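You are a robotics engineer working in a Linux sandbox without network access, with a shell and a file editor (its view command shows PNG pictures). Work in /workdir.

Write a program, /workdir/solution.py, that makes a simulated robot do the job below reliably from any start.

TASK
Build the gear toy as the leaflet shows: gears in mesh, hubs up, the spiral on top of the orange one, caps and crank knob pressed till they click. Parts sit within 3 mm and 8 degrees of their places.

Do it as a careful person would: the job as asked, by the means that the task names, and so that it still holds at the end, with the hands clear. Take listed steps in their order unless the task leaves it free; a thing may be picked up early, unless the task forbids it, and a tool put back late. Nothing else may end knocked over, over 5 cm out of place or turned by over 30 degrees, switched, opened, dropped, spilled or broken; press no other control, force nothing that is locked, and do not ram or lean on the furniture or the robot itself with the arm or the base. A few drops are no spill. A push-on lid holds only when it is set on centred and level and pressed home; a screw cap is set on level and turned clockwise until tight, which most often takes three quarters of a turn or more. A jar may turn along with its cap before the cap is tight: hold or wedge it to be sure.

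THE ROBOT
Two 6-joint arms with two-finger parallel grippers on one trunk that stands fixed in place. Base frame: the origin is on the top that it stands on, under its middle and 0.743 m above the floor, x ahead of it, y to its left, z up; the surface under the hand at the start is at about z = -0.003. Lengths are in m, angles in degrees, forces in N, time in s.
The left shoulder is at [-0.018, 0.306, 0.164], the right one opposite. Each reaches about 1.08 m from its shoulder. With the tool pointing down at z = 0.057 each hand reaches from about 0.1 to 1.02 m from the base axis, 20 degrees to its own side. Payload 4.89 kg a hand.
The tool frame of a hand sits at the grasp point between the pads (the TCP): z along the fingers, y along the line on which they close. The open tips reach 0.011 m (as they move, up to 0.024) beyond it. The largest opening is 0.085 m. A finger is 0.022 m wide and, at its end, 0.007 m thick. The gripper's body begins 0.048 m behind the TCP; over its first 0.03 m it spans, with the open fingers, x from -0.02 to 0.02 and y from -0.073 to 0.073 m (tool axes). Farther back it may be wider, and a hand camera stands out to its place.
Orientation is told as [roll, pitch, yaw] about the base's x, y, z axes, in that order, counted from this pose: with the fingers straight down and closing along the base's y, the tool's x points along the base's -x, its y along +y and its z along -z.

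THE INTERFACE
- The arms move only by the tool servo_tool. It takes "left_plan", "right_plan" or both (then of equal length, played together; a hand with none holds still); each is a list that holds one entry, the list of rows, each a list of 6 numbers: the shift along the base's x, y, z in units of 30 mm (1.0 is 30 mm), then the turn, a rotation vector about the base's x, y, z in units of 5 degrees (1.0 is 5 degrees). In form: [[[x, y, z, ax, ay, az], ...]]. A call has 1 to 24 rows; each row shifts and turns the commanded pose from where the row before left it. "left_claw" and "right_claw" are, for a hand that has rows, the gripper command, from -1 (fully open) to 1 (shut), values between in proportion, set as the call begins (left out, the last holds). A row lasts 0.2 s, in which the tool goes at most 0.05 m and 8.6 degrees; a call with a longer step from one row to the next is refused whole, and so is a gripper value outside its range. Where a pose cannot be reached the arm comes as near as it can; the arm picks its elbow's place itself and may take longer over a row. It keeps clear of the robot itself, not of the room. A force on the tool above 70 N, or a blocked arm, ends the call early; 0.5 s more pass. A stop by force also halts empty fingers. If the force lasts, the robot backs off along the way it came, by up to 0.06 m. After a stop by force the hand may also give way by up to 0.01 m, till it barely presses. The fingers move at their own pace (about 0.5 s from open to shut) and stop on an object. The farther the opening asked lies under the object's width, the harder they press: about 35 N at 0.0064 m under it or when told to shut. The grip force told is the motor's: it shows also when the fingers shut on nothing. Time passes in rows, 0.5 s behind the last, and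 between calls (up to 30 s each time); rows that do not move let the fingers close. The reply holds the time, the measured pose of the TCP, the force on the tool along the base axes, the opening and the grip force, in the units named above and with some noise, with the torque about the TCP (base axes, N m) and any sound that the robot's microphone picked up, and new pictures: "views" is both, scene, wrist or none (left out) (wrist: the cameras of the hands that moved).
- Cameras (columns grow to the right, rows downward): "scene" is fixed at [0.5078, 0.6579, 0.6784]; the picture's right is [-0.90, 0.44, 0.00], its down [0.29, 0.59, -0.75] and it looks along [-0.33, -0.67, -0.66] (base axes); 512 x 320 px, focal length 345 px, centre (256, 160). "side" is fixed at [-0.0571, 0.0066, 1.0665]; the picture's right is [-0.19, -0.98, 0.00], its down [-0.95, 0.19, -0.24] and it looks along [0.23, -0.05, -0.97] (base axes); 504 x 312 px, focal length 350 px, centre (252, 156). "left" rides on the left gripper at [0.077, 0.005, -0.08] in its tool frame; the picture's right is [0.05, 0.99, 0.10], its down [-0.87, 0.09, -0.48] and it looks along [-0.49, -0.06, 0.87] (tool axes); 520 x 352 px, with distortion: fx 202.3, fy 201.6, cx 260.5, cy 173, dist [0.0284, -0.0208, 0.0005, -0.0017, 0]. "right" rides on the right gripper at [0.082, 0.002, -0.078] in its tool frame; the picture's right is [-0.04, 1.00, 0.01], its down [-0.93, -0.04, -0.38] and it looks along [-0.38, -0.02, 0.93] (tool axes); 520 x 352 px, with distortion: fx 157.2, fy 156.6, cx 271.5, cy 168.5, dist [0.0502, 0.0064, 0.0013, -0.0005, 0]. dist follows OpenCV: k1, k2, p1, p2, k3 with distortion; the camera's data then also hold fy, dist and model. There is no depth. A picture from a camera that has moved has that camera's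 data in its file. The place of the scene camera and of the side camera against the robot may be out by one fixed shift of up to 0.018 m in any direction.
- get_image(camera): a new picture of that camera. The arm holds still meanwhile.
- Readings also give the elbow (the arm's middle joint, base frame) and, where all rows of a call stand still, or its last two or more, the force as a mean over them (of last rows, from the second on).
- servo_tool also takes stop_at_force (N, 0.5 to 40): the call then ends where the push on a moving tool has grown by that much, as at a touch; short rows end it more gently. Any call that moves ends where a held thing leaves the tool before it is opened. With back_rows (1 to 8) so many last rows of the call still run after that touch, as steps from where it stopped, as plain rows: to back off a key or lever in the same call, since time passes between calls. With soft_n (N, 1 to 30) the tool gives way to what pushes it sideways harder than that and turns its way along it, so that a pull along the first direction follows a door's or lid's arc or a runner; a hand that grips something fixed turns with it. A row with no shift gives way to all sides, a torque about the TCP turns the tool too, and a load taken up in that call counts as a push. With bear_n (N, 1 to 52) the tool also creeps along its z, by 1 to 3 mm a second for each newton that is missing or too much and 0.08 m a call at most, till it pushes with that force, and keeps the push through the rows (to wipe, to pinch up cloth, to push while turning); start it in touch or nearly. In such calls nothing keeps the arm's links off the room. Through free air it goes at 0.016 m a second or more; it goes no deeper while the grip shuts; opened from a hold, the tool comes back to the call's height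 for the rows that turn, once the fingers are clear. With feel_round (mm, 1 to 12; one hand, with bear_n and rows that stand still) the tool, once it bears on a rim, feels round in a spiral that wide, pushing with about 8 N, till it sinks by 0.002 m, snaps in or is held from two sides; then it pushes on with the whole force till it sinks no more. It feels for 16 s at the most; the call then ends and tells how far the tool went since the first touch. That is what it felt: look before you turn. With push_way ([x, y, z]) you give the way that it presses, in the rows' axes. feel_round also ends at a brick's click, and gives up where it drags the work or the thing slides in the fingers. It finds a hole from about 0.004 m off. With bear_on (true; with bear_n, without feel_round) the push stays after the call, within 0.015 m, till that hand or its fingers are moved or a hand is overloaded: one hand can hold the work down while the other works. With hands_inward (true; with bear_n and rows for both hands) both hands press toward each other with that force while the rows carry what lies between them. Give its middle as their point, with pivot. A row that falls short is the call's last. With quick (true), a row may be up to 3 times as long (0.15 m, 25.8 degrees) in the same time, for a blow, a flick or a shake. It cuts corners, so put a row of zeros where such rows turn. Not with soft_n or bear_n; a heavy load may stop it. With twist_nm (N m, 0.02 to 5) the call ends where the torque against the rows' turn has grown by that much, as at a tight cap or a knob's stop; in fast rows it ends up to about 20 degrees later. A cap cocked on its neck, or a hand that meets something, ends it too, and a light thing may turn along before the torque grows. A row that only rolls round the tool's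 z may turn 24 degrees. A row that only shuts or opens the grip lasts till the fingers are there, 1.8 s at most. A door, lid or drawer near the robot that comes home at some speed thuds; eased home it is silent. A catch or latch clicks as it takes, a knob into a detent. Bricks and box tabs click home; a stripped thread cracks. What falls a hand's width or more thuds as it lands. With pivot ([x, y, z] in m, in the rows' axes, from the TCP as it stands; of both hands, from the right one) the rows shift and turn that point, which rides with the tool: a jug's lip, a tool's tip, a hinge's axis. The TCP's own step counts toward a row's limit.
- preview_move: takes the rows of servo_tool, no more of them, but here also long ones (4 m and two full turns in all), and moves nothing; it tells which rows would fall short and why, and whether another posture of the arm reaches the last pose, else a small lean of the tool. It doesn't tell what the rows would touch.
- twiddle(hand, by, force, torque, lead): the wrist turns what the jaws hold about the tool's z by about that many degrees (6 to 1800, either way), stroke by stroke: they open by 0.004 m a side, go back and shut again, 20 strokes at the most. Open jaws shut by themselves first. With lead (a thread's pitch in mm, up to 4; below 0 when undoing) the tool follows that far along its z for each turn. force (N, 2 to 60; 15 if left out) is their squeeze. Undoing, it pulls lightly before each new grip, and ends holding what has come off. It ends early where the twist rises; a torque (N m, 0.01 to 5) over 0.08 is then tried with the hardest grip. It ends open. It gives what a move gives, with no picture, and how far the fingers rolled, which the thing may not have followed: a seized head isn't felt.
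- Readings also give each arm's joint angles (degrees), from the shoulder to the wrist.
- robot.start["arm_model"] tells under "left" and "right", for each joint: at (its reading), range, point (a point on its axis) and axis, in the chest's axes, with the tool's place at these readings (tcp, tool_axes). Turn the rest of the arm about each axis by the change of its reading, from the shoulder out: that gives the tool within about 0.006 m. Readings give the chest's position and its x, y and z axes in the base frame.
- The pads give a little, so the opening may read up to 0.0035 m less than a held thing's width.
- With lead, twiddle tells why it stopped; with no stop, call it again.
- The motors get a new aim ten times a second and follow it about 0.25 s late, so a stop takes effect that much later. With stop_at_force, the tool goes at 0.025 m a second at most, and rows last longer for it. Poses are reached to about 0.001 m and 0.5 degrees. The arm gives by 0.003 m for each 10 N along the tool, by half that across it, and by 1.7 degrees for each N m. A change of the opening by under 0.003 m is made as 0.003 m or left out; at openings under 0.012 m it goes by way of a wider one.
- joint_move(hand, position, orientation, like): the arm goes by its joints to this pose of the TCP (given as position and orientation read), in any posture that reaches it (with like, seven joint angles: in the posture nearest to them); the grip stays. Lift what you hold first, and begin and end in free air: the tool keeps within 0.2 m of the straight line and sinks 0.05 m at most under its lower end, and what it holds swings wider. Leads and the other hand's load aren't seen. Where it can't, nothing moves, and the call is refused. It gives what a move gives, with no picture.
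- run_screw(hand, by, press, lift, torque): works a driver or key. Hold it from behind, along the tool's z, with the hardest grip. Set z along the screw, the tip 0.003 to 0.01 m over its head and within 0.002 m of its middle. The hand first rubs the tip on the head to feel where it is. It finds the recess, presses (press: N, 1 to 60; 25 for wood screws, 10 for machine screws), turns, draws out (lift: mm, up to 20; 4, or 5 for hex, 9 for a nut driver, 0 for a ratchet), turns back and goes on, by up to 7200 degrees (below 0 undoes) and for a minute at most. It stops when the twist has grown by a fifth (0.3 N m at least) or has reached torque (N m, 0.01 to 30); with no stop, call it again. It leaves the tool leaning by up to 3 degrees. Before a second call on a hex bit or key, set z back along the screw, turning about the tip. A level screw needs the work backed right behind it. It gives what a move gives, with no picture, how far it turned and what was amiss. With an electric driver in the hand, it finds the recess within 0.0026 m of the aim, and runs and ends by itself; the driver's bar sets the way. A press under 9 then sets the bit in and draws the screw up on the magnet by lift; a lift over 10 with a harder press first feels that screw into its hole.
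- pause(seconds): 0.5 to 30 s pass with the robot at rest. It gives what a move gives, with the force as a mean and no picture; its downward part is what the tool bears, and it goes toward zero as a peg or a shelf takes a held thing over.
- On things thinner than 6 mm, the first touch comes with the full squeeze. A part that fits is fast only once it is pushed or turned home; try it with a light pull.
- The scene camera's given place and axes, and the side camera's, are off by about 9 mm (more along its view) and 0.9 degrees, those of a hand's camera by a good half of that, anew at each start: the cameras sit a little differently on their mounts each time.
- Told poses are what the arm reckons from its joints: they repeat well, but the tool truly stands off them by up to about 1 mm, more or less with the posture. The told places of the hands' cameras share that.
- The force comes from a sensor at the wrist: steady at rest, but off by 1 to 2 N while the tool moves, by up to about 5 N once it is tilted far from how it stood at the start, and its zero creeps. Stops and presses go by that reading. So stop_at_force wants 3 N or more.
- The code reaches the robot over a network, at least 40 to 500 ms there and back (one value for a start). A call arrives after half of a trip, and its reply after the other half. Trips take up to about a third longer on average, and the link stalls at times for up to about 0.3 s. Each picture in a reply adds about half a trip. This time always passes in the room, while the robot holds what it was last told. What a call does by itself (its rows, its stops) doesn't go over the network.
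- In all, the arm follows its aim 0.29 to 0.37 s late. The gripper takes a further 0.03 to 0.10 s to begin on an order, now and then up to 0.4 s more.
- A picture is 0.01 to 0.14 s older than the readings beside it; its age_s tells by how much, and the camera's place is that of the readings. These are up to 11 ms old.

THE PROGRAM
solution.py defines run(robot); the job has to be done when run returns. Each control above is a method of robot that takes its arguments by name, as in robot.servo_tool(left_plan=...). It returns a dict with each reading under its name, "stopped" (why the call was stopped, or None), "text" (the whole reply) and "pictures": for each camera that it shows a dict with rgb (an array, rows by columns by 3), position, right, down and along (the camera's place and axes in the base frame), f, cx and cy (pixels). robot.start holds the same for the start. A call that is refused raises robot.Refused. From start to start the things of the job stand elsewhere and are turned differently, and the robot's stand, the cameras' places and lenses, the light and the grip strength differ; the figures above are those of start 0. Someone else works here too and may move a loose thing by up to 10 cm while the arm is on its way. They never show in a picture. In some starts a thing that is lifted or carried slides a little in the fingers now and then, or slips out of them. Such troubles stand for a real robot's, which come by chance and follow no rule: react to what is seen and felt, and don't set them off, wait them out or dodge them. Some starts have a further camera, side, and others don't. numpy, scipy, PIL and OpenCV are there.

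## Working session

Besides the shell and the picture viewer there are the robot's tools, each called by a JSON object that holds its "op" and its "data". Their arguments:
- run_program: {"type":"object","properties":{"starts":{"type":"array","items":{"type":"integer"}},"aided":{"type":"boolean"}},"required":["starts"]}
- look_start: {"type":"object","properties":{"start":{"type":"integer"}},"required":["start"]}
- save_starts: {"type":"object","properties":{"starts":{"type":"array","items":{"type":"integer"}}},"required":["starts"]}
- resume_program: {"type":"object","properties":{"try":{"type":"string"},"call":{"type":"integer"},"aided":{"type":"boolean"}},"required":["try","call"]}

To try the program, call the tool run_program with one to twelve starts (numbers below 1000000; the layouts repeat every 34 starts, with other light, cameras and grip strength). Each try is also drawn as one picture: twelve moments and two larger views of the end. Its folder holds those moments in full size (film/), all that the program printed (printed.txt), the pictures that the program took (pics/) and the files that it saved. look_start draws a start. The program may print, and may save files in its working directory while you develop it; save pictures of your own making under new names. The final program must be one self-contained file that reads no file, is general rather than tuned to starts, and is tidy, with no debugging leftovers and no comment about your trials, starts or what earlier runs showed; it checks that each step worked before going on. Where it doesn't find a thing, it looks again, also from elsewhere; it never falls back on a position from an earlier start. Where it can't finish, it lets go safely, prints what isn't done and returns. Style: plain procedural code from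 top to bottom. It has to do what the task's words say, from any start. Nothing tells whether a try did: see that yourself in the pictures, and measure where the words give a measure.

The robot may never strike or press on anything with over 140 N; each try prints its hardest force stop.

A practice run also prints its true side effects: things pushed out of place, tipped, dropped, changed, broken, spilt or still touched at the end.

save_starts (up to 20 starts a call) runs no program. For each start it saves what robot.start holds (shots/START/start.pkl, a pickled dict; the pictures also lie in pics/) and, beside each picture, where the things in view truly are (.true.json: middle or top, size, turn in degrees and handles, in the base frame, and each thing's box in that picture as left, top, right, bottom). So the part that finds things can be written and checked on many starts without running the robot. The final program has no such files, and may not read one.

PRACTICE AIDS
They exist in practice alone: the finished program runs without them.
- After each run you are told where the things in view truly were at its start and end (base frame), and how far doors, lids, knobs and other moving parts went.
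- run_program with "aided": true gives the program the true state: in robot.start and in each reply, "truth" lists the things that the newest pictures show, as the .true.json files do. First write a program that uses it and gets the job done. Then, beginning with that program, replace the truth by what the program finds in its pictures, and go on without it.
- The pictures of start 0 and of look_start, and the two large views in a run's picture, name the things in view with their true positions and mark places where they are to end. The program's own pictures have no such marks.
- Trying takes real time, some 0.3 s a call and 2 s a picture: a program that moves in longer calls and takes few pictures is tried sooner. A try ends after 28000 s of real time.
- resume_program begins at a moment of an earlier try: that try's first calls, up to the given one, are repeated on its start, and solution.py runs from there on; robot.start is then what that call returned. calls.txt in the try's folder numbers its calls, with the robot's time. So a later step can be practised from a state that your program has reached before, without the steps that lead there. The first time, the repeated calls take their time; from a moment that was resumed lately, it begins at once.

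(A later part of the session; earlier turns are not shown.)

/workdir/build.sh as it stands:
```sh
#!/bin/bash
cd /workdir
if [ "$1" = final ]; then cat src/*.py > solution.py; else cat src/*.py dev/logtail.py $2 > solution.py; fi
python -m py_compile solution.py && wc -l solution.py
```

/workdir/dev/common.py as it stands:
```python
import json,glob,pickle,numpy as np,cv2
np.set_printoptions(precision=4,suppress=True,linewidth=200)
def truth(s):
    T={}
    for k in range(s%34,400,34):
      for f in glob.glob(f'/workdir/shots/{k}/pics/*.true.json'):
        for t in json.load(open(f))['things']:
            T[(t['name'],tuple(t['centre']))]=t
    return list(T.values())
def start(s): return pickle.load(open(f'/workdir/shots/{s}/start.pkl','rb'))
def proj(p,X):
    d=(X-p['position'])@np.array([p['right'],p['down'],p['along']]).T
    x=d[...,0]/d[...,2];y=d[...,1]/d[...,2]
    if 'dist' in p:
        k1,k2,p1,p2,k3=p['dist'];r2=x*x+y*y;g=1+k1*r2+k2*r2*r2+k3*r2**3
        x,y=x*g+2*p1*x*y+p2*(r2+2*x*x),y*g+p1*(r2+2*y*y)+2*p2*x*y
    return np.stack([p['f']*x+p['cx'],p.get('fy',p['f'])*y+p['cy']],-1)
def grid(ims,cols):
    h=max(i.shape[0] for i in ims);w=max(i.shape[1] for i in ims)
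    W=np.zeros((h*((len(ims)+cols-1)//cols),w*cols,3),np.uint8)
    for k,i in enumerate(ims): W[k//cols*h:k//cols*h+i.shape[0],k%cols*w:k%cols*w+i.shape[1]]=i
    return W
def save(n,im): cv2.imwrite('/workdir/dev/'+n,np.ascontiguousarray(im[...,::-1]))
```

```bash
cd /workdir; cat src/d_see.py
```

```text
# ---------------------------------------------------------------- cameras

def view_from(job, hand):
    """The hand camera's picture in the last reply, with all that is needed to measure in it."""
    picture = job.reply["pictures"][hand]
    told = shifted(*picture["position"])
    axes = np.array([picture["right"], picture["down"], picture["along"]]).T
    told[:3, :3] = Rotation.from_matrix(axes).as_matrix()
    view = SimpleNamespace(
        hand=hand, told=told, tool=job.pose[hand], rgb=picture["rgb"].astype(np.float32),
        focal=np.array([picture["f"], picture.get("fy", picture["f"])]),
        centre=np.array([picture["cx"], picture["cy"]]) - 0.5,
        dist=np.array(picture.get("dist", np.zeros(5)), float))
    fingers = [carried(view.tool, hull) for hull in finger_hulls(job.width[hand])]
    view.past_fingers = np.float32(~silhouette(job, view, fingers))
    view.open = view.past_fingers * ~robot_mask(job, view)
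    balance_colours(job, view)
    view.smooth = cv2.GaussianBlur(view.rgb, (0, 0), 0.8)
    return view


def look(job, hand):
    rest(job, hand, views="wrist")
    return view_from(job, hand)


def camera_of(job, view):
    return view.told @ job.mount[view.hand]


def pixels_of(view, local):
    """Pixels of points in the camera's frame; far outside the picture for what it cannot see."""
    flat = local[..., :2] / np.maximum(local[..., 2:], 1e-4)
    x, y = np.moveaxis(flat / np.maximum(length(flat)[..., None] / 2.4, 1), -1, 0)
    k1, k2, p1, p2, k3 = view.dist
    squares = np.linspace(0, 5.8, 59)
    rising = 1 + 3 * k1 * squares + 5 * k2 * squares ** 2 + 7 * k3 * squares ** 3 > 0.1
    r2 = np.minimum(x * x + y * y, squares[np.cumprod(rising) > 0][-1])
    bent = flat * (1 + k1 * r2 + k2 * r2 ** 2 + k3 * r2 ** 3)[..., None]
    bent += np.stack([2 * p1 * x * y + p2 * (r2 + 2 * x * x),
                      2 * p2 * x * y + p1 * (r2 + 2 * y * y)], -1)
    return np.clip(bent * view.focal + view.centre, -9000, 9000)


def project(job, view, points):
    camera = camera_of(job, view)
    return pixels_of(view, (points - camera[:3, 3]) @ camera[:3, :3])


def sample(image, pixels):
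    """Bilinear values of an image at these pixels; zero outside."""
    flat = pixels.reshape(-1, 2).astype(np.float32)
    padded = np.resize(flat, (len(flat) // 1000 + 1, 1000, 2))
    values = cv2.remap(image.astype(np.float32, copy=False), padded, None, cv2.INTER_LINEAR)
    channels = image.shape[2:]
    return values.reshape((-1,) + channels)[:len(flat)].reshape(pixels.shape[:-1] + channels)


def silhouette(job, view, hulls):
    """Mask of the pixels that these convex bodies cover."""
    mask = np.zeros(view.rgb.shape[:2], np.uint8)
    camera = camera_of(job, view)
    for hull in hulls:
        hull = hull[(hull - camera[:3, 3]) @ camera[:3, 2] > 0.005]
        if len(hull):
            corners = np.round(project(job, view, hull)).astype(np.int32)
            cv2.fillConvexPoly(mask, cv2.convexHull(corners), 1)
    return mask > 0


def finger_hulls(opening):
    """Convex bodies in the tool frame that hold the fingers, with a little to spare."""
    tip, half = tip_reach(opening), opening / 2
    sections = [(0.013, half - 0.001, half + 0.009, tip + 0.001),
                (0.014, half - 0.001, half + 0.016, tip - 0.036),
                (0.021, half - 0.002, half + 0.03, tip - 0.042),
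                (0.022, 0, 0.055 + 0.4 * half, -0.06)]
    levels = [np.array([[x, y, z] for x in (-wide, wide) for y in (inner, outer)])
              for wide, inner, outer, z in sections]
    return [np.r_[a, b] * [1, side, 1] for a, b in zip(levels, levels[1:]) for side in (1, -1)]


def robot_mask(job, view):
    """Mask of the pixels in which a hand camera sees the arms or the mast."""
    height, width = view.rgb.shape[:2]
    grid = np.stack(np.meshgrid(np.arange(3.5, width, 8), np.arange(3.5, height, 8)), -1)
    rays = np.dstack([(grid - view.centre) / view.focal, np.ones(grid.shape[:2])])
    for _ in range(6):
        rays[..., :2] += 0.4 * (grid - pixels_of(view, rays)) / view.focal
    camera = camera_of(job, view)
    far = carried(camera, 1.5 * rays / length(rays)[..., None])
    capsules = [MAST[:2] + (0.03,), (0.045 * UP, 0.09 * UP, 0.048), (*BRACKET_ENDS, 0.03)]
    for hand, pose in job.pose.items():
        _, starts, ends = arm_shape(hand, joints_for(hand, pose))
        capsules += list(zip(starts, ends, LINK_RADII + 0.004))[:5 if hand == view.hand else 8]
    capsules.append((*carried(job.pose[OTHER[view.hand]], np.outer([-0.15, -0.02], UP)), 0.08))
    hidden = np.any([segment_distance(camera[:3, 3], far, a, b) < r for a, b, r in capsules], 0)
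    return cv2.resize(hidden.astype(np.float32), (width, height)) > 0.5


def balance_colours(job, view):
    """Scale a picture so that the table is grey with brightness 1; close-ups reuse the last scale."""
    x, y = combinations(np.arange(0, 0.5, 0.01), np.arange(-0.5, 0.5, 0.01))
    pixels = project(job, view, np.c_[x, y, np.full(len(x), job.table)])
    colours = sample(view.rgb, pixels)[sample(view.open, pixels) > 0.99] + 1
    if view.told[2, 3] > 0.27 and len(colours) > 300:
        colours = colours[colours.sum(1) >= np.percentile(colours.sum(1), 30)]
        level = colours.mean(1, keepdims=True)
        job.greys[view.hand].append(np.median(colours / level, 0) * np.median(level))
    view.rgb /= np.median(job.greys[view.hand] or [view.rgb.mean((0, 1))], 0).astype(np.float32)


def tint_of(rgb):
    """Red against green and green against blue, whatever the brightness."""
    return -np.diff(rgb, axis=-1) / (rgb.max(-1, keepdims=True) + 0.04)


def colour_misfit(kind, rgb):
    """Squared distance of colours from this kind's own, in units of their usual scatter."""
    hsv = cv2.cvtColor(np.float32(rgb).reshape(1, -1, 3), cv2.COLOR_RGB2HSV).reshape(rgb.shape)
    hue, saturation, value = COLOURS[kind]
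    return ((wrapped(hsv[..., 0] - hue) / {"blue": 18, "green": 18, "table": np.inf}.get(kind, 7)) ** 2
            + ((hsv[..., 1] - saturation) / 0.11) ** 2 + (np.log((hsv[..., 2] + 0.01) / value) / 0.35) ** 2)


def blend(job, views, points):
    """Mean colour of these points over the views, and how well they were seen."""
    total, weights = 0, 1e-9
    for view in views:
        pixels = project(job, view, points)
        offset = view.told[:3, 3] - points
        seen = sample(view.open, pixels) > 0.99
        if job.leaflet is not None:
            seen &= ~behind_leaflet(job, view.told[:3, 3], points)
        weight = (seen * offset[..., 2] ** 2 / length(offset) ** 5)[..., None]
        total, weights = total + weight * sample(view.rgb, pixels), weights + weight
    return total / weights, weights[..., 0]


def behind_leaflet(job, eye, points):
    frame = inverse(sheet_pose(job.leaflet.pose))
    eye, points = carried(frame, eye[None])[0], carried(frame, points)
    share = np.clip(eye[2] / np.maximum(eye[2] - points[..., 2], 1e-6), 0, 1)
    across = np.minimum(np.abs(eye[0] + share * (points[..., 0] - eye[0])), np.abs(points[..., 0]))
    return (points[..., 2] < 0) & (across < job.leaflet.width / 2 + 0.005)


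# ---------------------------------------------------------------- finding things

def best_guess(job, score, ranges):
    """The values within their ranges that score best, by a random search that narrows down."""
    low, high = np.transpose(ranges)
    guesses = job.random.uniform(low, high, (800, len(ranges)))
    for scatter in np.geomspace(0.125, 0.0075, 10):
        best = guesses[np.argsort(-score(guesses))[:6]]
        noise = job.random.normal(0, scatter, (120, len(ranges)))
        guesses = np.clip(np.r_[best, np.repeat(best, 20, 0) + noise * (high - low)], low, high)
    scores = score(guesses)
    return guesses[scores.argmax()], scores.max()


def find_leaflet(job, views):
    """Locate the leaflet's stand by matching its coloured pictures."""
    printed = np.array([[PRINT_TINTS[c] for c in row] for row in SHEET_PRINT], float)
    printed = ndimage.gaussian_filter(printed, (0.5, 1, 0))[:, ::2].reshape(-1, 2)
    up, across = combinations(0.58 - 0.04 * np.arange(15), -0.4875 + 0.05 * np.arange(20))
    blurred = [changed(view, rgb=cv2.GaussianBlur(tint_of(view.rgb), (0, 0), 3)) for view in views]

    def score(guesses):
        x, y, yaw, width = guesses.T
        points = carried(sheet_pose(shifted(x, y, job.table) @ turned(z=yaw)),
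                         width[:, None, None] * np.c_[across, up, 0 * up])
        tints = blend(job, blurred, points)[0]
        a, b = tints - tints.mean(1, keepdims=True), printed - printed.mean(0)
        return (a * b).sum((1, 2)) / np.sqrt((a * a).sum((1, 2)) * (b * b).sum() + 1e-9)

    for _ in range(3):
        (x, y, yaw, width), match = best_guess(job, score, [(0.35, 0.61), (-0.22, 0.22), (-108, -72), (0.37, 0.47)])
        if match > 0.7:
            job.leaflet = SimpleNamespace(pose=shifted(x, y, job.table) @ turned(z=yaw), width=width)
            return
    raise Setback("the leaflet's stand was not found")


def find_wall(job, views):
    """Locate the wall at the table's right edge; where that is out of sight, the left edge tells."""
    line = np.stack(combinations(np.arange(-0.12, 0.22, 0.005), [-0.003, 0.003], [job.table]), -1)

    def score(guesses):
        total = np.zeros(len(guesses))
        for view in views:
            across, weight = (0, 1) if view.hand == "right" else (TABLE_WIDTH, 0.4)
            points = carried(shifted(0.32, guesses[:, 0]) @ turned(z=guesses[:, 1]) @ shifted(y=across), line)
            pixels = project(job, view, points).reshape(len(guesses), -1, 2, 2)
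            step = np.diff(np.log(sample(view.rgb, pixels) + 0.05), axis=2)[:, :, 0]
            seen = sample(view.open, pixels).min(2) > 0.99
            total += weight * (seen * np.minimum(length(step), 0.25)).mean(1)
        return total

    (y, yaw), _ = best_guess(job, score, [(-0.78, -0.5), (-10, 10)])
    job.wall = shifted(0.32, y) @ turned(z=yaw)


def gear_outline(kind):
    """Corners of a gear's teeth; one tooth points along x."""
    half = TOOTH + [TEETH[kind] * MODULE / 2, 0]
    half[0, 0] = np.sqrt(half[0, 0] ** 2 - half[0, 1] ** 2)
    tooth = np.c_[np.r_[half * [1, -1], half[::-1]], np.full(8, PLATE_TOP)]
    return carried(turned(z=np.arange(TEETH[kind]) * 360 / TEETH[kind]), tooth).reshape(-1, 3)


def rounded_rectangle(size, radius, z):
    corners = ring(radius, z, count=48)[1::2]
    return corners + np.sign(corners) * [size[0] / 2 - radius, size[1] / 2 - radius, 0]


def footprint(kind):
    """A thing's outline as it lies on the table, and the turns in which it is looked for."""
    if kind in TEETH:
        return gear_outline(kind), np.arange(4) * 90 / TEETH[kind]
    if kind == "knob":
        return rounded_rectangle([KNOB_TOP + 0.003, 2 * KNOB_RADIUS], 0.005, 0), np.arange(0, 180, 10)
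    if kind == "block":
        return rounded_rectangle(BLOCK, 0.001, 0), np.arange(0, 90, 10)
    if kind == "board":
        return rounded_rectangle(BOARD, BOARD_CORNER, 0), np.arange(0, 180, 2)
    return ring(outer_radius(kind), 0), [0]


def table_map(job, views, low, high, cell, height):
    """The table from above, cut at a height over it: its colours and where it was seen."""
    x, y = np.meshgrid(np.arange(low[0], high[0], cell), np.arange(low[1], high[1], cell))
    points = np.dstack([x, y, np.full(x.shape, job.table + height)])
    rgb, weight = blend(job, views, points)
    ahead, across, _ = np.moveaxis(carried(inverse(job.wall), points), -1, 0)
    seen = (weight > 0.3) & (across > 0) & (across < TABLE_WIDTH) & (ahead < table_depth(job))
    for plate in BASE_PLATES:
        seen &= solid_distance(points * [1, 1, 0], plate) > 0
    return SimpleNamespace(points=points, cell=cell, rgb=rgb, seen=seen)


def sightings(job, chart, kind):
    """Places on a map where a thing of this kind may lie, each with a score up to 1."""
    own = tint_of(cv2.cvtColor(np.float32([[COLOURS[kind]]]), cv2.COLOR_HSV2RGB)[0, 0])
    alike = np.clip((tint_of(chart.rgb) @ own / (own @ own) - 0.25) / 0.35, 0, 1)
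    alike *= chart.seen * np.clip(5 - 2 * chart.rgb.max(-1) / COLOURS[kind][2], 0, 1)
    outline, yaws = footprint(kind)
    reach = int((length(outline[:, :2]).max() + 0.008) / chart.cell)
    overlaps, shapes = [], []
    for yaw in yaws:
        shape = np.zeros((4 * (2 * reach + 1),) * 2, np.float32)
        corners = carried(turned(z=yaw), outline)[:, :2] * job.scale / chart.cell
        cv2.fillPoly(shape, [np.round(4 * (corners + reach) + 1.5).astype(np.int32)], 1)
        shape = cv2.resize(shape, None, fx=0.25, fy=0.25, interpolation=cv2.INTER_AREA)
        rim = np.float32(ndimage.distance_transform_edt(shape < 0.5) * chart.cell < 0.007) - shape
        inside, visible, around = (
            cv2.filter2D(np.float32(image), -1, kernel / kernel.sum(), borderType=cv2.BORDER_CONSTANT)
            for image, kernel in ((alike, shape), (chart.seen, shape), (alike, rim)))
        overlaps.append((inside - 0.8 * around) / np.maximum(visible, 0.75))
        shapes.append(np.argwhere(shape > 0.9) - reach)
    turn, overlap = np.argmax(overlaps, 0), np.max(overlaps, 0)
    found = []
    for peak in zip(*np.nonzero((overlap == ndimage.maximum_filter(overlap, reach)) & (overlap > 0.3))):
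        cells = tuple(np.clip(shapes[turn[peak]] + peak, 0, np.array(turn.shape) - 1).T)
        colour = np.median(chart.rgb[cells][alike[cells] >= 0.9 * alike[cells].max()], 0)
        found.append(SimpleNamespace(pose=shifted(*chart.points[peak][:2], job.table) @ turned(z=yaws[turn[peak]]),
                                     score=overlap[peak] / (1 + (colour_misfit(kind, colour) / 12) ** 2)))
    return sorted(found, key=lambda sighting: -sighting.score)


# ---------------------------------------------------------------- measuring by edges

WARM, DARK = np.array([1.5, 0, -1.5]), np.full(3, -0.5)
BLUR_SPREAD = 1.0


def contour(points, tint=None, solid=False, behind=(), facing=1):
    """A line of a thing: the silhouette of a convex solid, or a closed curve that faces up or down."""
    return SimpleNamespace(points=points, tint=tint, solid=solid, behind=behind, facing=facing)


def lathed(profile, x=0.0, y=0.0):
    return np.concatenate([ring(radius, z, x, y) for radius, z in profile])


def spiral_arm():
    share = np.r_[np.linspace(0.1, 1, 40), np.linspace(1, 0.1, 40)]
    radius = SPIRAL_START + SPIRAL_GROWTH * share + SPIRAL_WIDTH * np.repeat([0.5, -0.5], 40)
    angle = np.radians(SPIRAL_SWEEP * share)
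    return np.c_[radius * np.cos(angle), radius * np.sin(angle), np.full(80, DISC_TOP)]


def plate_contours(kind):
    """The lines on top of a gear's plate: its teeth, and the red one's crank hole."""
    hub = [lathed([(HUB_RADII[kind], PLATE_TOP), (HUB_RADII[kind], HUB_TOP)])]
    hole = contour(ring(CRANK_HOLE_RADIUS, PLATE_TOP, CRANK_ARM), DARK, behind=hub)
    return [contour(gear_outline(kind), behind=hub)] + [hole] * (kind == "red")


def contours_of(kind, bare_axles=()):
    """The lines by which a thing is measured, at scale 1."""
    bore_below = contour(ring(BORE_RADIUS, 0), DARK, facing=-1)
    if kind in TEETH:
        return [contour(ring(HUB_RADII[kind], HUB_TOP)), contour(ring(BORE_RADIUS, HUB_TOP), DARK),
                contour(gear_outline(kind) * [1, 1, 0], facing=-1), bore_below] + plate_contours(kind)
    if kind == "disc":
        return [contour(lathed([(DISC_RADIUS, 0), (DISC_RADIUS, DISC_TOP)]), WARM, True),
                contour(spiral_arm(), DARK), contour(spiral_arm() * [-1, -1, 1], DARK), bore_below]
    if kind == "cap":
        return [contour(lathed([(CAP_RADIUS, 0), (CAP_RADIUS, CAP_TOP - 0.003),
                                (CAP_RADIUS - 0.001, CAP_TOP - 0.001), (CAP_RADIUS - 0.003, CAP_TOP)]),
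                        WARM + DARK / 4, True), bore_below]
    if kind == "knob":
        body = lathed([(KNOB_RADIUS, 0), (KNOB_RADIUS, KNOB_TOP - 0.003),
                       (KNOB_RADIUS - 0.001, KNOB_TOP - 0.001), (KNOB_RADIUS - 0.003, KNOB_TOP)])
        peg = lathed([(PEG_RADIUS, 0), (PEG_RADIUS, 0.0006 - PEG_LENGTH), (PEG_RADIUS - 0.0006, -PEG_LENGTH)])
        return [contour(body, WARM, True, [peg]), contour(peg, WARM, True, [body])]
    if kind == "block":
        return [contour(np.r_[rounded_rectangle(BLOCK, 0.001, 0), rounded_rectangle(BLOCK, 0.001, BLOCK[2])],
                        WARM, True)]
    axles = [lathed([(AXLE_RADIUS, 0), (AXLE_RADIUS, AXLE_HEIGHTS[k] - 0.001),
                     (AXLE_RADIUS - 0.001, AXLE_HEIGHTS[k])], *AXLES[k]) for k in bare_axles]
    rim, foot = (rounded_rectangle(BOARD, BOARD_CORNER, z) for z in (-0.0014, -BOARD[2]))
    return [contour(rim, WARM, behind=axles + [foot])] + [contour(axle, DARK, True) for axle in axles]


def any_edges(kind):
    """A part's contours as seen against things of any colour."""
    return [changed(line, tint=None) if line.solid else line for line in contours_of(kind)]


def trace(view, to_camera, line):
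    """Evenly spaced points along a contour as a camera sees it, and their outward normals."""
    pixels = pixels_of(view, carried(to_camera, line.points)).astype(np.float32)
    first = cv2.convexHull(pixels, returnPoints=False)[:, 0] if line.solid else np.arange(len(pixels))
    if cv2.contourArea(pixels[first], True) < 0:
        first = first[::-1]
    second = np.roll(first, -1)
    sides = pixels[second] - pixels[first]
    spans = np.clip(length(sides), 1e-6, 600)
    stations = np.arange(0.01, spans.sum(), max(1.5, spans.sum() / 400))
    k = np.minimum(np.searchsorted(spans.cumsum(), stations), len(spans) - 1)
    share = ((spans.cumsum()[k] - stations) / spans[k])[:, None]
    points = line.points[first[k]] * share + line.points[second[k]] * (1 - share)
    return points, sides[k, ::-1] * [1, -1] / np.maximum(length(sides[k]), 1e-6)[:, None]


def edge_offsets(view, pixels, normals, reach, tint):
    """How far along each normal the picture's edge lies, and how strong it is (0 for none)."""
    along = np.arange(-reach - 2, reach + 2.01, 0.25)
    profiles = sample(view.rgb, pixels[:, None] + along[:, None] * normals[:, None])
    slope = 4 * ndimage.gaussian_filter1d(profiles, 2.8, axis=1, order=1)[:, 7:-7]
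    slope = length(slope) if tint is None else -slope @ tint
    before, at, after = slope[:, :-2], slope[:, 1:-1], slope[:, 2:]
    peaks = np.where((at >= before) & (at >= after) & (at > 0.015), at, 0)
    best = np.arange(len(peaks)), (peaks / (1 + (along[8:-8] / reach) ** 2)).argmax(1)
    nudge = 0.125 * (before - after)[best] / np.minimum((before - 2 * at + after)[best], -1e-9)
    return along[8:-8][best[1]] + np.clip(nudge, -0.125, 0.125), peaks[best]


def moved_by(values):
    return shifted(*values[:3]) @ turned(*values[3:6])


def fit(job, views, lines, pose, spreads, reaches=(5, 3, 2, 1.5), covers=(), pivot=None):
    """Adjust a pose till its contours lie on the pictures' edges.

    The spreads say how far each value may change: shift and turn in the pivot's frame (a level
    one, unless given), then optionally the scale and the six values of each hand camera's mount.
    A last value takes up the blur, by which dark things look smaller than they are.
    """
    pivot = shifted(*pose[:3, 3]) if pivot is None else pivot
    spreads = np.r_[spreads, np.zeros(19 - len(spreads)), BLUR_SPREAD]
    free, values = np.flatnonzero(spreads), np.zeros(20)
    clear = [view.open * ~silhouette(job, view, covers) for view in views]

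    def mounts(v):
        return {hand: job.mount[hand] @ moved_by(v[k:k + 6]) for hand, k in zip(MIRROR, (7, 13))}

    def adjusted(v):
        return pivot @ moved_by(v) @ inverse(pivot) @ pose

    def to_cameras(v):
        thing, mount = adjusted(v) @ np.diag([job.scale + v[6]] * 3 + [1]), mounts(v)
        return [inverse(view.told @ mount[view.hand]) @ thing for view in views]

    def errors(v, marks):
        return np.concatenate([dot(pixels_of(view, carried(frame, m[:, :3])) - m[:, 3:5], m[:, 5:7]) - v[19] * m[:, 7]
                               for view, frame, m in zip(views, to_cameras(v), marks)])

    for reach in reaches:
        marks = [edge_marks(view, frame, lines, mask, reach)
                 for view, frame, mask in zip(views, to_cameras(values), clear)]
        strength, aligned, seen, index = np.concatenate(marks)[:, 8:].T
        for _ in range(3):
            error = errors(values, marks)
            slopes = np.array([errors(values + 1e-3 * spreads * (np.arange(20) == k), marks) - error
                               for k in free]) * 1e3
            weight = np.minimum(strength / 0.07, 1) / (1 + (error / max(0.35, reach / 3)) ** 2)
            step = np.linalg.solve((slopes * weight) @ slopes.T + np.eye(len(free)),
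                                   (slopes * weight) @ error + values[free] / spreads[free])
            values[free] -= step * spreads[free]
    hits = aligned * np.minimum(strength / 0.035, 1) * np.exp(-errors(values, marks) ** 2)
    fewest = 0.12 * len(seen) + 1
    quality = hits.sum() / max(seen.sum(), fewest)
    return SimpleNamespace(
        pose=adjusted(values), scale=job.scale + values[6], mounts=mounts(values), hidden=seen.sum() < fewest,
        quality=quality, inner_quality=(hits[index > 0].sum() + 20 * quality) / (seen[index > 0].sum() + 20),
        evidence=(hits - 0.2 * seen).sum())


def best_fit(job, views, lines, poses, spreads, **options):
    """The fit with the most evidence that is reached from any of these poses."""
    return max((fit(job, views, lines, pose, spreads, **options) for pose in poses), key=lambda found: found.evidence)


def edge_marks(view, to_camera, lines, clear, reach):
    """Rows of model point, edge pixel, normal, contrast, strength, alignment, whether in sight, line."""
    rows, eye = [np.zeros((0, 12))], inverse(to_camera)[:3, 3]
    for k, line in enumerate(lines):
        if not line.solid and (eye[2] - line.points[0, 2]) * line.facing < 0:
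            continue
        points, normals = trace(view, to_camera, line)
        pixels = pixels_of(view, carried(to_camera, points))
        offset, strength = edge_offsets(view, pixels, normals, reach, line.tint)
        edge = pixels + offset[:, None] * normals
        seen = sample(clear, np.array([pixels, edge - 2 * normals, edge + 2 * normals])).min(0) > 0.99
        for body in line.behind:
            hull = cv2.convexHull(pixels_of(view, carried(to_camera, body)).astype(np.float32))
            seen &= np.array([cv2.pointPolygonTest(hull, p, True) < -1 for p in pixels.tolist()])
        tangents = normals[:, ::-1] * [1, -1]
        outside, inside, ahead, behind = sample(view.smooth, edge + [normals, -normals, tangents, -tangents])
        contrast = np.clip(np.log((outside.sum(1) + 0.1) / (inside.sum(1) + 0.1)), -1, 1)
        aligned = np.cos(2 * np.arctan2(length(ahead - behind), length(outside - inside))).clip(0) ** 2
        rows.append(np.c_[points, edge, normals, contrast, strength * seen, aligned, seen, np.full(len(seen), k)])
    return np.concatenate(rows)
```

```bash
cd /workdir; cat src/f_survey.py; cat dev/logtail.py dev/x_stray.py dev/t21.py
```

```text
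# ---------------------------------------------------------------- looking round

# Right-hand poses (x, y, z, yaw, lean) that see the table together with their mirror images.
LOOKOUTS = np.array([[0.4, -0.36, 0.3, 90, 15], [0.35, -0.35, 0.22, 90, 30], [0.3, -0.1, 0.3, 90, 15],
                     [0.35, -0.05, 0.3, 90, 30], [0.33, -0.12, 0.28, 0, 0]])
# Right-hand directions (yaw, lean) from which the board is looked at, and how far along it.
TOY_LOOKOUTS = [(-60, 0, 0.04), (-10, 30, -0.04), (30, -20, 0.04), (80, 30, 0.0), (125, -10, -0.04), (170, 10, 0.04)]
TOLD_MOUNTS = {hand: np.eye(4) for hand in MIRROR}
# How far a fit may shift and turn a camera on its mount, and a thing by where it is.
MOUNT_SPREADS = [0.004, 0.004, 0.004, 0.5, 0.5, 0.5]
FIXED, ON_AXLE, ON_TABLE = [0, 0, 0, 0, 0, 0], [0, 0, 0, 0, 0, 3], [0.004, 0.004, 0.0003, 0, 0, 10]
ANYHOW = [0.004, 0.004, 0.004, 10, 10, 10]


def look_round(job, scatter):
    """Pictures of the table from high up; with scatter, from somewhat other places."""
    views = []
    for hand in MIRROR:
        park(job, OTHER[hand])
        side = MIRROR[hand][1]
        for x, y, z, yaw, lean in LOOKOUTS + job.random.normal(0, scatter, LOOKOUTS.shape) * [1, 1, 0, 600, 0]:
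            pose = shifted(x, y * side, z) @ tool_down(yaw * side, lean)
            if clearance(job, hand, pose[None], 0.02, obstacles(job))[0] > 0:
                travel(job, hand, pose, 0.02)
                views.append(look(job, hand))
    return views


def look_at(job, hand, target, yaw, lean, distance=0.21):
    """Picture of a point, taken as nearly from this direction as there is room for."""
    yaws, leans, extra = combinations(np.arange(-180, 180, 10), np.arange(-30, 41, 10), [0, 0.04, 0.08, 0.18])
    eyes = shifted(*target) @ tool_down(yaws, leans) @ turned(y=-10) @ shifted(z=-distance - extra) @ turned(y=10)
    poses = eyes @ shifted(-0.08, 0, 0.078)
    hidden = segment_distance(eyes[:, :3, 3], target, *BRACKET_ENDS) < 0.03
    misfit = (np.abs(wrapped(yaws - yaw)) + 2 * np.abs(leans - lean) + 600 * extra
              + 200 * (hidden + failures_near(job, hand, poses)))
    room = clearance(job, hand, poses, 0.03, obstacles(job), floor=TRAVEL_FLOOR)
    misfit[(room < 0.008) | (poses[:, 0, 3] < MAST[0][0])] = np.inf
    if not np.isfinite(misfit.min()):
        raise Setback("there is no room to look from")
    travel(job, hand, poses[misfit.argmin()], 0.02)
    return look(job, hand)


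def hulls_of(job, kind, pose):
    return [carried(pose, lathed([(radius + 0.001, bottom), (radius + 0.001, top + 0.001)]))
            for radius, bottom, top in tiers(job, kind)]


def on_toy(job):
    return [part for part in job.parts if part.placed]


def toy_contours(job):
    """The board's outline, its bare axles and the teeth of the gears on it, in the board's frame."""
    lines = contours_of("board", [k for k, kind in enumerate(GEARS) if not named(job, kind).placed])
    for gear in on_toy(job)[:len(GEARS)]:
        local = shifted(*AXLES[gear.axle]) @ turned(z=heading((inverse(job.board) @ gear.pose)[:, 0]))
        lines.append(contour(carried(local, gear_outline(gear.kind))))
        lines[0].behind.append(carried(local, lathed([(outer_radius(gear.kind), z) for z in (0, PLATE_TOP)])))
    return lines


def toy_covers(job, view):
    """What hides the toy's contours: all that stands over its gears' teeth, and a held part."""
    covers = [hull for part in on_toy(job) for hull in hulls_of(job, part.kind, part.pose)[-1:]]
    if job.held is not None:
        covers += hulls_of(job, job.held.part.kind, view.tool @ job.held.pose)
    return covers


def move_toy(job, board):
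    for part in on_toy(job):
        part.pose = board @ inverse(job.board) @ part.pose
    job.board = board


def measure_toy(job, views, reaches=(5, 3, 2)):
    """Measure where the board stands now, and how far its gears have turned."""
    board, gears = job.board, on_toy(job)[:len(GEARS)]
    for pixels in (reaches, (2, 1.5)):
        covers = toy_covers(job, views[0])
        result = fit(job, views, toy_contours(job), job.board, [0.002, 0.002, 0.0001, 0, 0, 0.5], pixels, covers)
        if result.hidden:
            return
        move_toy(job, result.pose)
        for gear in gears:
            turn = fit(job, views, plate_contours(gear.kind), gear.pose, ON_AXLE, pixels, covers)
            if turn.quality > LEAST_QUALITY[gear.kind]:
                gear.pose = turn.pose
    if result.inner_quality < 0.22:
        move_toy(job, board)
        raise Setback("the toy is not where it was")


def sight_board(job, views):
    """The board's rough pose, or the one that is turned from it by a half turn."""
    thickness = BOARD[2] * job.scale
    found = sightings(job, table_map(job, views, (-0.05, -0.5), (0.65, 0.5), 0.003, thickness), "board")
    if not found:
        raise Setback("the board was not found")
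    return shifted(z=thickness) @ found[0].pose


def find_board(job, views):
    """Locate the bare board; the pattern of its axles tells its two ends apart."""
    job.mount = TOLD_MOUNTS
    spreads = [0.01, 0.01, 0.01, 0, 0, 3, 0.03] + 2 * MOUNT_SPREADS
    rough = fit(job, views, contours_of("board"), sight_board(job, views), spreads, (10, 6, 3))
    trial = changed(job, mount=rough.mounts, scale=rough.scale)
    result = best_fit(trial, views, toy_contours(job), rough.pose @ turned(z=[0, 180]), spreads, reaches=(3, 2, 1.5))
    accept_calibration(job, result, [])


def look_at_toy(job, hand):
    """Close pictures of the toy from all round."""
    park(job, OTHER[hand])
    return [look_at(job, hand, (job.board @ shifted(along))[:3, 3], yaw * MIRROR[hand][1], lean)
            for yaw, lean, along in TOY_LOOKOUTS]


def find_toy(job, views):
    """Locate the board anew, in case it was moved or its gears were turned; give close pictures of it."""
    sighted = most_like(sight_board(job, views) @ turned(z=[0, 180]), job.board)
    move_toy(job, best_fit(job, views, toy_contours(job)[:1], [job.board, sighted], [0.01, 0.01, 0, 0, 0, 3],
                           reaches=(10, 6, 3, 2)).pose)
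    views = look_at_toy(job, list(MIRROR)[job.surveys % 2 - 1])
    for gear in on_toy(job)[:len(GEARS)]:
        turn = best_fit(job, views, plate_contours(gear.kind)[:1], gear.pose @ phases(gear.kind), ON_AXLE,
                        reaches=(2, 1.5), covers=toy_covers(job, views[0]))
        gear.pose = turn_to_hole(job, views, turn.pose) if gear.kind == "red" else turn.pose
    measure_toy(job, views, (3, 2))
    return views


def accept_calibration(job, result, views):
    """Take over a measurement of the board and the cameras' mounts, if it holds in each hand's pictures."""
    trial = changed(job, mount=result.mounts, scale=result.scale)
    checks = [fit(trial, [view for view in views if view.hand == hand], toy_contours(job), result.pose, FIXED, [1.5])
              for hand in {view.hand for view in views}]
    if any(check.quality < 0.45 or check.inner_quality < 0.35 for check in checks + [result]):
        raise Setback("the board could not be measured")
    job.mount, job.scale, job.board = result.mounts, result.scale, result.pose
    job.table = job.board[2, 3] - BOARD[2] * job.scale


def calibrate(job):
    """Measure the board from all round with both hands, and with it how their cameras sit."""
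    views = look_at_toy(job, "right") + look_at_toy(job, "left")
    spreads = [0.005, 0.005, 0.005, 0, 0, 1, 0.02] + 2 * MOUNT_SPREADS
    results = [fit(changed(job, mount=mount), views, toy_contours(job), job.board, spreads, (12, 8, 5, 3, 2, 1.5))
               for mount in (job.mount, TOLD_MOUNTS)]
    accept_calibration(job, max(results, key=lambda result: result.evidence), views)
    job.calibrated = True
    return views


def phases(kind):
    """Turns about a thing's axis, from one of which a fit reaches the way that it is turned."""
    if kind in TEETH:
        return turned(z=np.array([0, -120, 120]) / TEETH[kind])
    return turned(z=np.arange(0, 180, 30) if kind == "disc" else [0])


def turn_to_hole(job, views, pose):
    """The red gear's pose, turned by whole teeth to where its crank hole shows, if it does."""
    turns = pose @ turned(z=np.arange(TEETH["red"]) * 360 / TEETH["red"])
    spots = np.array([ring(r, PLATE_TOP, CRANK_ARM, count=12) for r in (0.002, 0.006)]) * job.scale
    light, weight = blend(job, views, carried(turns[:, None], spots))
    inner, outer = np.log(np.median(light.sum(-1), -1) + 0.01).T
    darkest = np.argsort((inner - outer) * (weight.min((1, 2)) > 0.3))[:4]
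    hole = best_fit(job, views, plate_contours("red")[1:], turns[darkest], FIXED, reaches=[1.5])
    return hole.pose if hole.quality > 0.25 else pose


def settle(job, views, kind, poses):
    """Measure a thing that lies roughly in one of these poses, turned any way about its axis."""
    lines = contours_of(kind)
    if kind == "disc":
        poses = best_fit(job, views, lines[:1], poses, ON_TABLE).pose[None]
    best = best_fit(job, views, lines[:5], np.concatenate(poses[:, None] @ phases(kind)), ON_TABLE)
    return changed(best, pose=turn_to_hole(job, views, best.pose)) if kind == "red" else best


def find_parts(job, views):
    """Locate all parts that are not yet on the toy, and the block that stands among them."""
    chart = table_map(job, views, *TABLE_CORNERS, 0.002, 0.01)
    chart.seen &= beside_board(job, chart.points) > 0.003
    wanted = [part for part in job.parts if not part.placed]
    block = SimpleNamespace(kind="block")
    found = []
    for kind in {part.kind for part in wanted + [block]}:
        for sighting in sightings(job, chart, kind)[:8 if kind == "cap" else 3]:
            if sighting.score > 0.2:
                nearest = sorted(views, key=lambda view: -blend(job, [view], sighting.pose[:3, 3])[1])
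                poses = sighting.pose @ turned(z=[0, 180] if kind == "knob" else [0]) @ resting(job, kind)
                result = settle(job, nearest[:5], kind, poses)
                found.append((sighting.score * result.quality / LEAST_QUALITY.get(kind, 0.35), kind, result.pose))
    taken = []
    for part in wanted + [block]:
        part.pose = None
    for score, kind, pose in sorted(found, key=lambda entry: -entry[0]):
        middle = carried(pose, UP[None] * 0.013)[0, :2]
        radius = length(footprint(kind)[0][:, :2]).min() * job.scale * (0.7 if kind in ("block", "knob") else 1)
        open_parts = [part for part in wanted + [block] if part.kind == kind and part.pose is None]
        if score > 0.2 and open_parts and all(length(middle - m) > 0.8 * (radius + r) for m, r in taken):
            open_parts[0].pose, open_parts[0].score = pose, score
            taken.append((middle, radius))
    job.block = block.pose
    return found


def survey(job):
    """Look round and find everything; each further time from somewhat other places."""
    job.surveys += 1
    views = look_round(job, min(0.012 * (job.surveys - 1), 0.04))
    if job.calibrated:
        views += find_toy(job, views)
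    else:
        if job.leaflet is None:
            find_leaflet(job, views)
        find_wall(job, views)
        find_board(job, views)
        views += calibrate(job)
    find_parts(job, views)
    return views


# ======== development logging (not part of the final program)
import pickle as _pk, time as _tm, traceback as _tb, builtins as _bi
_L = SimpleNamespace(views=[], fits=[], calls=0, job=None, last_truth=[], ev=[], out=open("trace.txt", "w"), t0=0)
def print(*a):
    _bi.print(*a, file=_L.out, flush=True)
    if str(a[0]).startswith(("Setback", "Not done", "Traceback", "!")):
        _L.ev.append("%.0f %s" % (_L.job.reply["time_s"], " ".join(map(str, a)).replace("Setback: ", "").replace("the ", "")[-500:]))
np.set_printoptions(precision=2, suppress=True, linewidth=220)
_MM = np.array([1e3, 1e3, 1e3, 1, 1, 1])
def _state(job):
    return _pk.dumps({k: v for k, v in vars(job).items() if k not in ("robot", "reply", "views")})
_note = note
def note(job, reply):
    _L.job = job
    if reply.get("truth"): _L.last_truth = reply["truth"]
    return _note(job, reply)
_servo = servo
def servo(job, hand, steps, opening=None, **options):
    held = job.held
    if held is None: _L.t0 = job.reply["time_s"]
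    try:
        return _servo(job, hand, steps, opening, **options)
    finally:
        known = ("head pan", "time_s", "left_", "right_", "chest", "left j", "right j")
        extra = [l for l in job.reply["text"].split("\n") if l and not l.startswith(known)]
        if extra or (set(options) - {"views"}) or opening == 0:
            print("    . %.0fs" % job.reply["time_s"], hand[0], options or "", job.pose[hand][:3, 3] * 1e3, "F", job.reply[hand + "_ft_force"], "w", job.width[hand], " / ".join(extra).replace("the force on the tool changed by as much as was asked; the commanded pose now lies on the row's line, as far along as the tool got", "touch")[:330])
        if held is not None and job.held is None:
            print("! slip %.1fs after grip in" % (job.reply["time_s"] - _L.t0), [f.name for f in _tb.extract_stack()[-4:-1]], (job.pose[hand][:3, 3] * 1e3).round())
_view_from = view_from
def view_from(job, hand):
    v = _view_from(job, hand)
    v.id = len(_L.views)
    raw = job.reply["pictures"][hand]["rgb"]
    d = dict(vars(v)); del d["past_fingers"], d["smooth"]; d["rgb"] = cv2.imencode(".png", raw)[1]; d["open"] = np.packbits(v.open > 0.5); d["gain"] = v.rgb.mean((0, 1)) / raw.mean((0, 1)); d["truth"] = job.reply.get("truth"); d["state"] = _state(job); d["t"] = job.reply["time_s"]
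    d["who"] = [f.name for f in _tb.extract_stack()[-6:-1]]
    _L.views.append(d)
    if job.held is not None and d["truth"]:
        T = [t for t in d["truth"] if job.held.part.kind in t["name"]]
        if T:
            t = min(T, key=lambda t: length(t["centre"] - v.tool[:3, 3])); c = carried(inverse(v.tool), np.array([t["centre"]]))[0] * 1e3
            if length(c - getattr(job.held, "c", c)) > 2: print("! slid", job.held.part.kind, (c - job.held.c).round(), t["tilt"])
            job.held.c = c
    return v
_fit = fit
def fit(job, views, lines, pose, spreads, *a, **k):
    r = _fit(job, views, lines, pose, spreads, *a, **k)
    who = [f.name for f in _tb.extract_stack()]
    if "find_parts" not in who and "pose_in" not in who:
        name = [w for w in who if not w.startswith("<") and w != "best_fit"][-2]
        if name == "measure_toy" and not spreads[0]: return r
        _L.fits.append(dict(who=name, views=[v.id for v in views], lines=lines, pose=pose, spreads=spreads, a=a, k=k, result=r, state=_state(job)))
        if name not in ("settle", "turn_to_hole", "find_toy", "pose_in") and (r.quality > .3 or "best_fit" not in who):
            print("    fit#%d" % (len(_L.fits) - 1), name, "v%d" % views[-1].id, difference(pose, r.pose) * _MM, "q%.2f in%.2f" % (r.quality, r.inner_quality), "HIDDEN" * bool(r.hidden))
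    return r
def _wrap(name, after=None):
    f = globals()[name]
    def g(job, *a, **k):
        t = _tm.process_time()
        r = f(job, *a, **k)
        if after and "plan_detour" not in [f.name for f in _tb.extract_stack()]: print("  %s %.0fs (cpu %.1f)" % (name, _L.job.reply["time_s"], _tm.process_time() - t), after(job, r, *a))
        return r
    globals()[name] = g
_yl = lambda T: (int(round(heading(T[:, 1]) - 90)), int(round(np.degrees(np.arcsin(T[2, 0])))))
_pp = lambda P: None if P is None else np.r_[P[:3, 3] * 1e3, heading(P[:, 0] if tilt_of(P) < 45 else P[:, 2]), tilt_of(P)].round(1).tolist()
def _vs_truth(job, kind, P):
    T = [t for t in _L.last_truth if kind in t["name"]]
    if not T: return ""
    tr = tiers(job, kind); c = carried(P, UP[None] * (tr[0][1] + tr[-1][2]) / 2)[0]
    t = min(T, key=lambda t: length(t["centre"] - c)); e = (c - t["centre"]) * 1e3
    if length(e) > 2.2 or abs(tilt_of(P) - t["tilt"]) > 2.5: print("! off", kind, e.round(), round(tilt_of(P)), t["tilt"])
    return "err %s tilt %.0f true %.0f" % (e.round(1), tilt_of(P), t["tilt"])
_pl = lambda job, r, part, *a: (part.name, r and (r.hand, _yl(r.pick), round(float(r.cost), 1), r.parking[0].item(), _pp(r.goals[0])))
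_wrap("plan_transfer", _pl)
_wrap("plan_detour", lambda *a: (a[1] and _L.ev.append("detour"), _pl(*a)))
_wrap("plan_righting", lambda job, r, part, *a: (part.name, r and (r.hand, _yl(r.pick), r.slanted, _yl(r.release), _pp(r.release @ inverse(r.pick) @ part.pose))))
_wrap("pose_in", lambda job, r, views, part, guess: ("v%d" % views[0].id, part.name, _pp(guess)[:3], "q%.2f c%.2f" % job.debug[:2], _pp(job.debug[2]), r is not None and _vs_truth(job, part.kind, r)))
_wrap("set_right", lambda job, r, *a: _L.ev.append("righted"))
_wrap("carry_over", lambda job, r, *a: _yl(r))
_wrap("press", lambda job, r, part: _L.ev.append("press " + part.name))
_wrap("measure_in_hand", lambda job, r, view: _vs_truth(job, job.held.part.kind, view.tool @ job.held.pose))
_wrap("touch_height", lambda job, r, *a: round(r * 1e3, 1))
_wrap("slip_onto_axle", lambda job, r, tool: difference(tool, job.pose[job.held.hand]) * _MM)
_wrap("find_parts", lambda job, r, *a: [(p.name[-6:], p.pose is not None and (round(float(p.score), 2), _pp(p.pose)[:2])) for p in job.parts if not p.placed] + [_pp(job.block)])
_wrap("calibrate", lambda job, r: (_pp(job.board), round(job.scale, 4), [difference(np.eye(4), m) * _MM for m in job.mount.values()], _pp(job.wall), _pp(job.leaflet.pose)))
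_run = run
def run(robot):
    try:
        _run(robot)
    except Exception:
        print("Traceback", _tb.format_exc()[-900:])
    _pk.dump((_L.views, _L.fits), open("log.pkl", "wb"))
    _bi.print("; ".join(_L.ev)[:1200], "END %.0fs cpu %.0f views %d" % (_L.job.reply["time_s"], _tm.process_time(), len(_L.views)))

_fetch, _done = fetch, set()
_PLAN = {"disc": "flip", "cap of green": "toy", "cap of orange": "flip", "blue": "toy"}
MAX_SETBACKS = 4
def _truth_of(kind):
    return [(np.round(t["centre"], 3).tolist(), t["tilt"]) for t in _L.last_truth if kind in t["name"]]
def fetch(job, part):
    global resting
    how = _PLAN.get(part.name)
    if how is None or part.name in _done: return _fetch(job, part)
    _done.add(part.name)
    rng = np.random.default_rng(int(job.reply["time_s"] * 10))
    ways = ways_to_grip(job, part) or ways_to_grip(job, part, 0.005)
    if how == "flip":
        plan = plan_righting(job, part, ways, 180)
        pick(job, part, plan)
        h, w = plan.hand, job.held.width
        travel(job, h, backed(plan.release, PLACE_HOVER, True)); slide(job, h, plan.release, 0.01)
        job.held = None
        rest(job, h, 4, opening=w + 0.015); slide(job, h, backed(plan.release, PLACE_HOVER, True), 0.01)
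    else:
        plan = plan_transfer(job, part, ways, seats(job, part)) or ways[0]
        pick(job, part, plan)
        h, w = plan.hand, job.held.width
        goal = job.board @ shifted(rng.uniform(-.15, .15), rng.uniform(-.08, .08), 0.04) @ turned(z=ALL_ROUND) @ resting(job, part.kind)
        carry_over(job, goal); rise(job, h, -0.035)
        job.held = None
        rest(job, h, 4, opening=w + 0.015)
    raise Setback("SABOTAGE %s %s" % (how, part.name))
from off import *
L=lambda T:int(round(np.degrees(np.arcsin(T[2,0]))))
for s in eval(sys.argv[1]):
    job=truth_job(s);t=time.time();o=[]
    for p in job.parts:
        G=seats(job,p)
        if p.pose is not None and p.kind not in('red','blue','knob') and (p.kind!='cap' or p.axle<3):
            top=tiers(job,p.kind)[-1][2]
            p.pose=p.pose@(shifted(z=top)@turned(y=180) if p.name!='cap of red' else shifted(z=.0104*job.scale)@turned(y=90))
            for slack in SLACKS:
                r=plan_righting(job,p,ways_to_grip(job,p,slack),90*(p.kind=="cap" and p.axle>0))
                if r: break
            if r:
                P=r.release@inverse(r.pick)@p.pose
                o.append('%s %s%d%s>%d t%.0f f%.0f'%(p.kind[:3],r.hand[0],L(r.pick),'s'*r.slanted,L(r.release),tilt_of(P),(np.concatenate(hulls_of(job,p.kind,P))[:,2].min()-job.table)*1e3))
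            else: o.append(p.kind+' NONE')
        p.pose=G[0];p.placed=True
    print(s,round(time.time()-t),' | '.join(o),flush=True)
```

```bash
cd /workdir; cat dev/off.py | head -60; cat dev/ed.py; ./build.sh final; cd dev; timeout 550 python t21.py "(6,12)"
```

```text
import sys,glob,time,os
from common import *
for f in sorted(glob.glob('/workdir/src/*.py')): exec(compile(open(f).read(),f,'exec'))
def mkjob():
    return SimpleNamespace(robot=None, barred={h:[] for h in MIRROR}, clicked=False, held=None, surveys=0, calibrated=False, pose={}, width={}, table=-0.005, scale=0.97, board=None, leaflet=None, block=None, parts=[], random=np.random.default_rng(0),mount={h:np.eye(4) for h in MIRROR},greys={h:[] for h in MIRROR},wall=shifted(y=UNSEEN_WALL_Y))
def survey_views(job,s):
    S=pickle.load(open(sorted(glob.glob(f'/workdir/runs/*_start{s}/survey.pkl'))[-1],'rb'));V=[]
    for r in S[1:]:
        note(job,r)
        for h in r['pictures']: V.append(view_from(job,h))
    return V
def tr(s,name): return [t for t in truth(s) if name in t['name']]
def u8(rgb): return (rgb*150).clip(0,255).astype(np.uint8)
def overlay(job,v,lines,pose,size=400,w=None):
    F=inverse(camera_of(job,v))@pose@np.diag([job.scale]*3+[1])
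    U=np.concatenate([pixels_of(v,carried(F,trace(v,F,l)[0])) for l in lines]);Uc=np.clip(U,0,[520,352])
    c=np.round((Uc.max(0)+Uc.min(0))/2);w=w or int(np.ptp(Uc,axis=0).max()*.7+8)*2;z=size/w
    im=cv2.resize(cv2.getRectSubPix(u8(v.rgb+.15*(1-v.open[...,None])*np.float32([0,0,1])),(w,w),tuple(c+.5)),(size,size),interpolation=cv2.INTER_CUBIC)
    for q in U: cv2.circle(im,tuple(((q-c-.5)*z+size/2-.5).round().astype(int)),0,(0,255,255))
    return im
WALLS={0:(-.602,-5.6),3:(-.547,-.5),5:(-.606,5.1),8:(-.59,.2),10:(-.574,6),13:(-.538,2),16:(-.523,2.5),17:(-.637,-.7),27:(-.689,4.1),31:(-.56,2.6)}
def truth_job(s):
    job=mkjob();L=tr(s,'leaflet')[0];B=tr(s,'board')[0];z=job.table=L['foot_top_z'][0];job.scale=B['size'][0]/BOARD[0]
    job.leaflet=SimpleNamespace(pose=shifted(*L['centre'][:2],z)@turned(z=L['yaw'])@shifted(y=-L['size'][1]/2),width=L['size'][0])
    job.board=shifted(*B['centre'][:2],z+BOARD[2]*job.scale)@turned(z=B['yaw']);y,a=WALLS.get(s%34,(min(-.53,L['centre'][1]-.63),0));job.wall=shifted(.32,y)@turned(z=a)
    job.parts=parts_list();caps=tr(s,'cap')
    for p in job.parts:
        t=(caps[p.axle:p.axle+1] if p.kind=='cap' else tr(s,p.kind))
        if not t: continue
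        t=t[0];p.pose=shifted(*t['centre'][:2],z)@turned(z=t['yaw'])
        if p.kind=='knob': p.pose=p.pose@shifted(-.013*job.scale,0,KNOB_RADIUS*job.scale)@turned(y=90)
    for h in MIRROR: job.pose[h]=arm_shape(h,PARK_JOINTS)[0];job.width[h]=.03
    return job
def load_log(run):
    d=f'/workdir/runs/{run}/log.pkl';VV,F=pickle.load(open(d,'rb'))
    class Lazy:
        def __len__(s): return len(VV)
        def __getitem__(s,k):
            v=SimpleNamespace(**VV[k]);v.raw=v.rgb if v.rgb.ndim==3 else cv2.imdecode(v.rgb,1);v.rgb=np.float32(v.raw*v.gain);v.open=np.float32(np.unpackbits(v.open).reshape(v.raw.shape[:2]));v.smooth=cv2.GaussianBlur(v.rgb,(0,0),.8);return v
    return Lazy(),F
def job_of(state): return SimpleNamespace(**pickle.loads(state))
def sub(p,a,b):
    p=p if p.startswith('/') else '/workdir/src/'+p;s=open(p).read();assert a in s,(p,a);open(p,'w').write(s.replace(a,b))
def put(p,name,new):
    "replace a top-level function"
    import re
    p=p if p.startswith('/') else '/workdir/src/'+p;s=open(p).read();a=s.index('def '+name+'(');m=re.search(r'\n\n\n(?=\S)',s[a:]);b=a+m.start() if m else len(s)
    new=new.strip('\n')
    open(p,'w').write((s[:a]+new+s[b:] if new else s[:a]+s[b+3:]).rstrip('\n')+'\n')
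1891 solution.py
6 44 yel l70>-50 t60 f14 | ora r40>40 t180 f6 | gre l0>0 t180 f5 | dis r0>0 t180 f5 | cap l-30>40 t20 f7 | cap l50>-30 t100 f2 | cap l60>-20 t100 f1
12 39 yel r70>-50 t60 f14 | ora l70>-50 t60 f17 | gre r70>-50 t60 f26 | dis r40>40 t180 f3 | cap l40>-30 t20 f3 | cap l60>-20 t100 f1 | cap r60>-20 t100 f1
```

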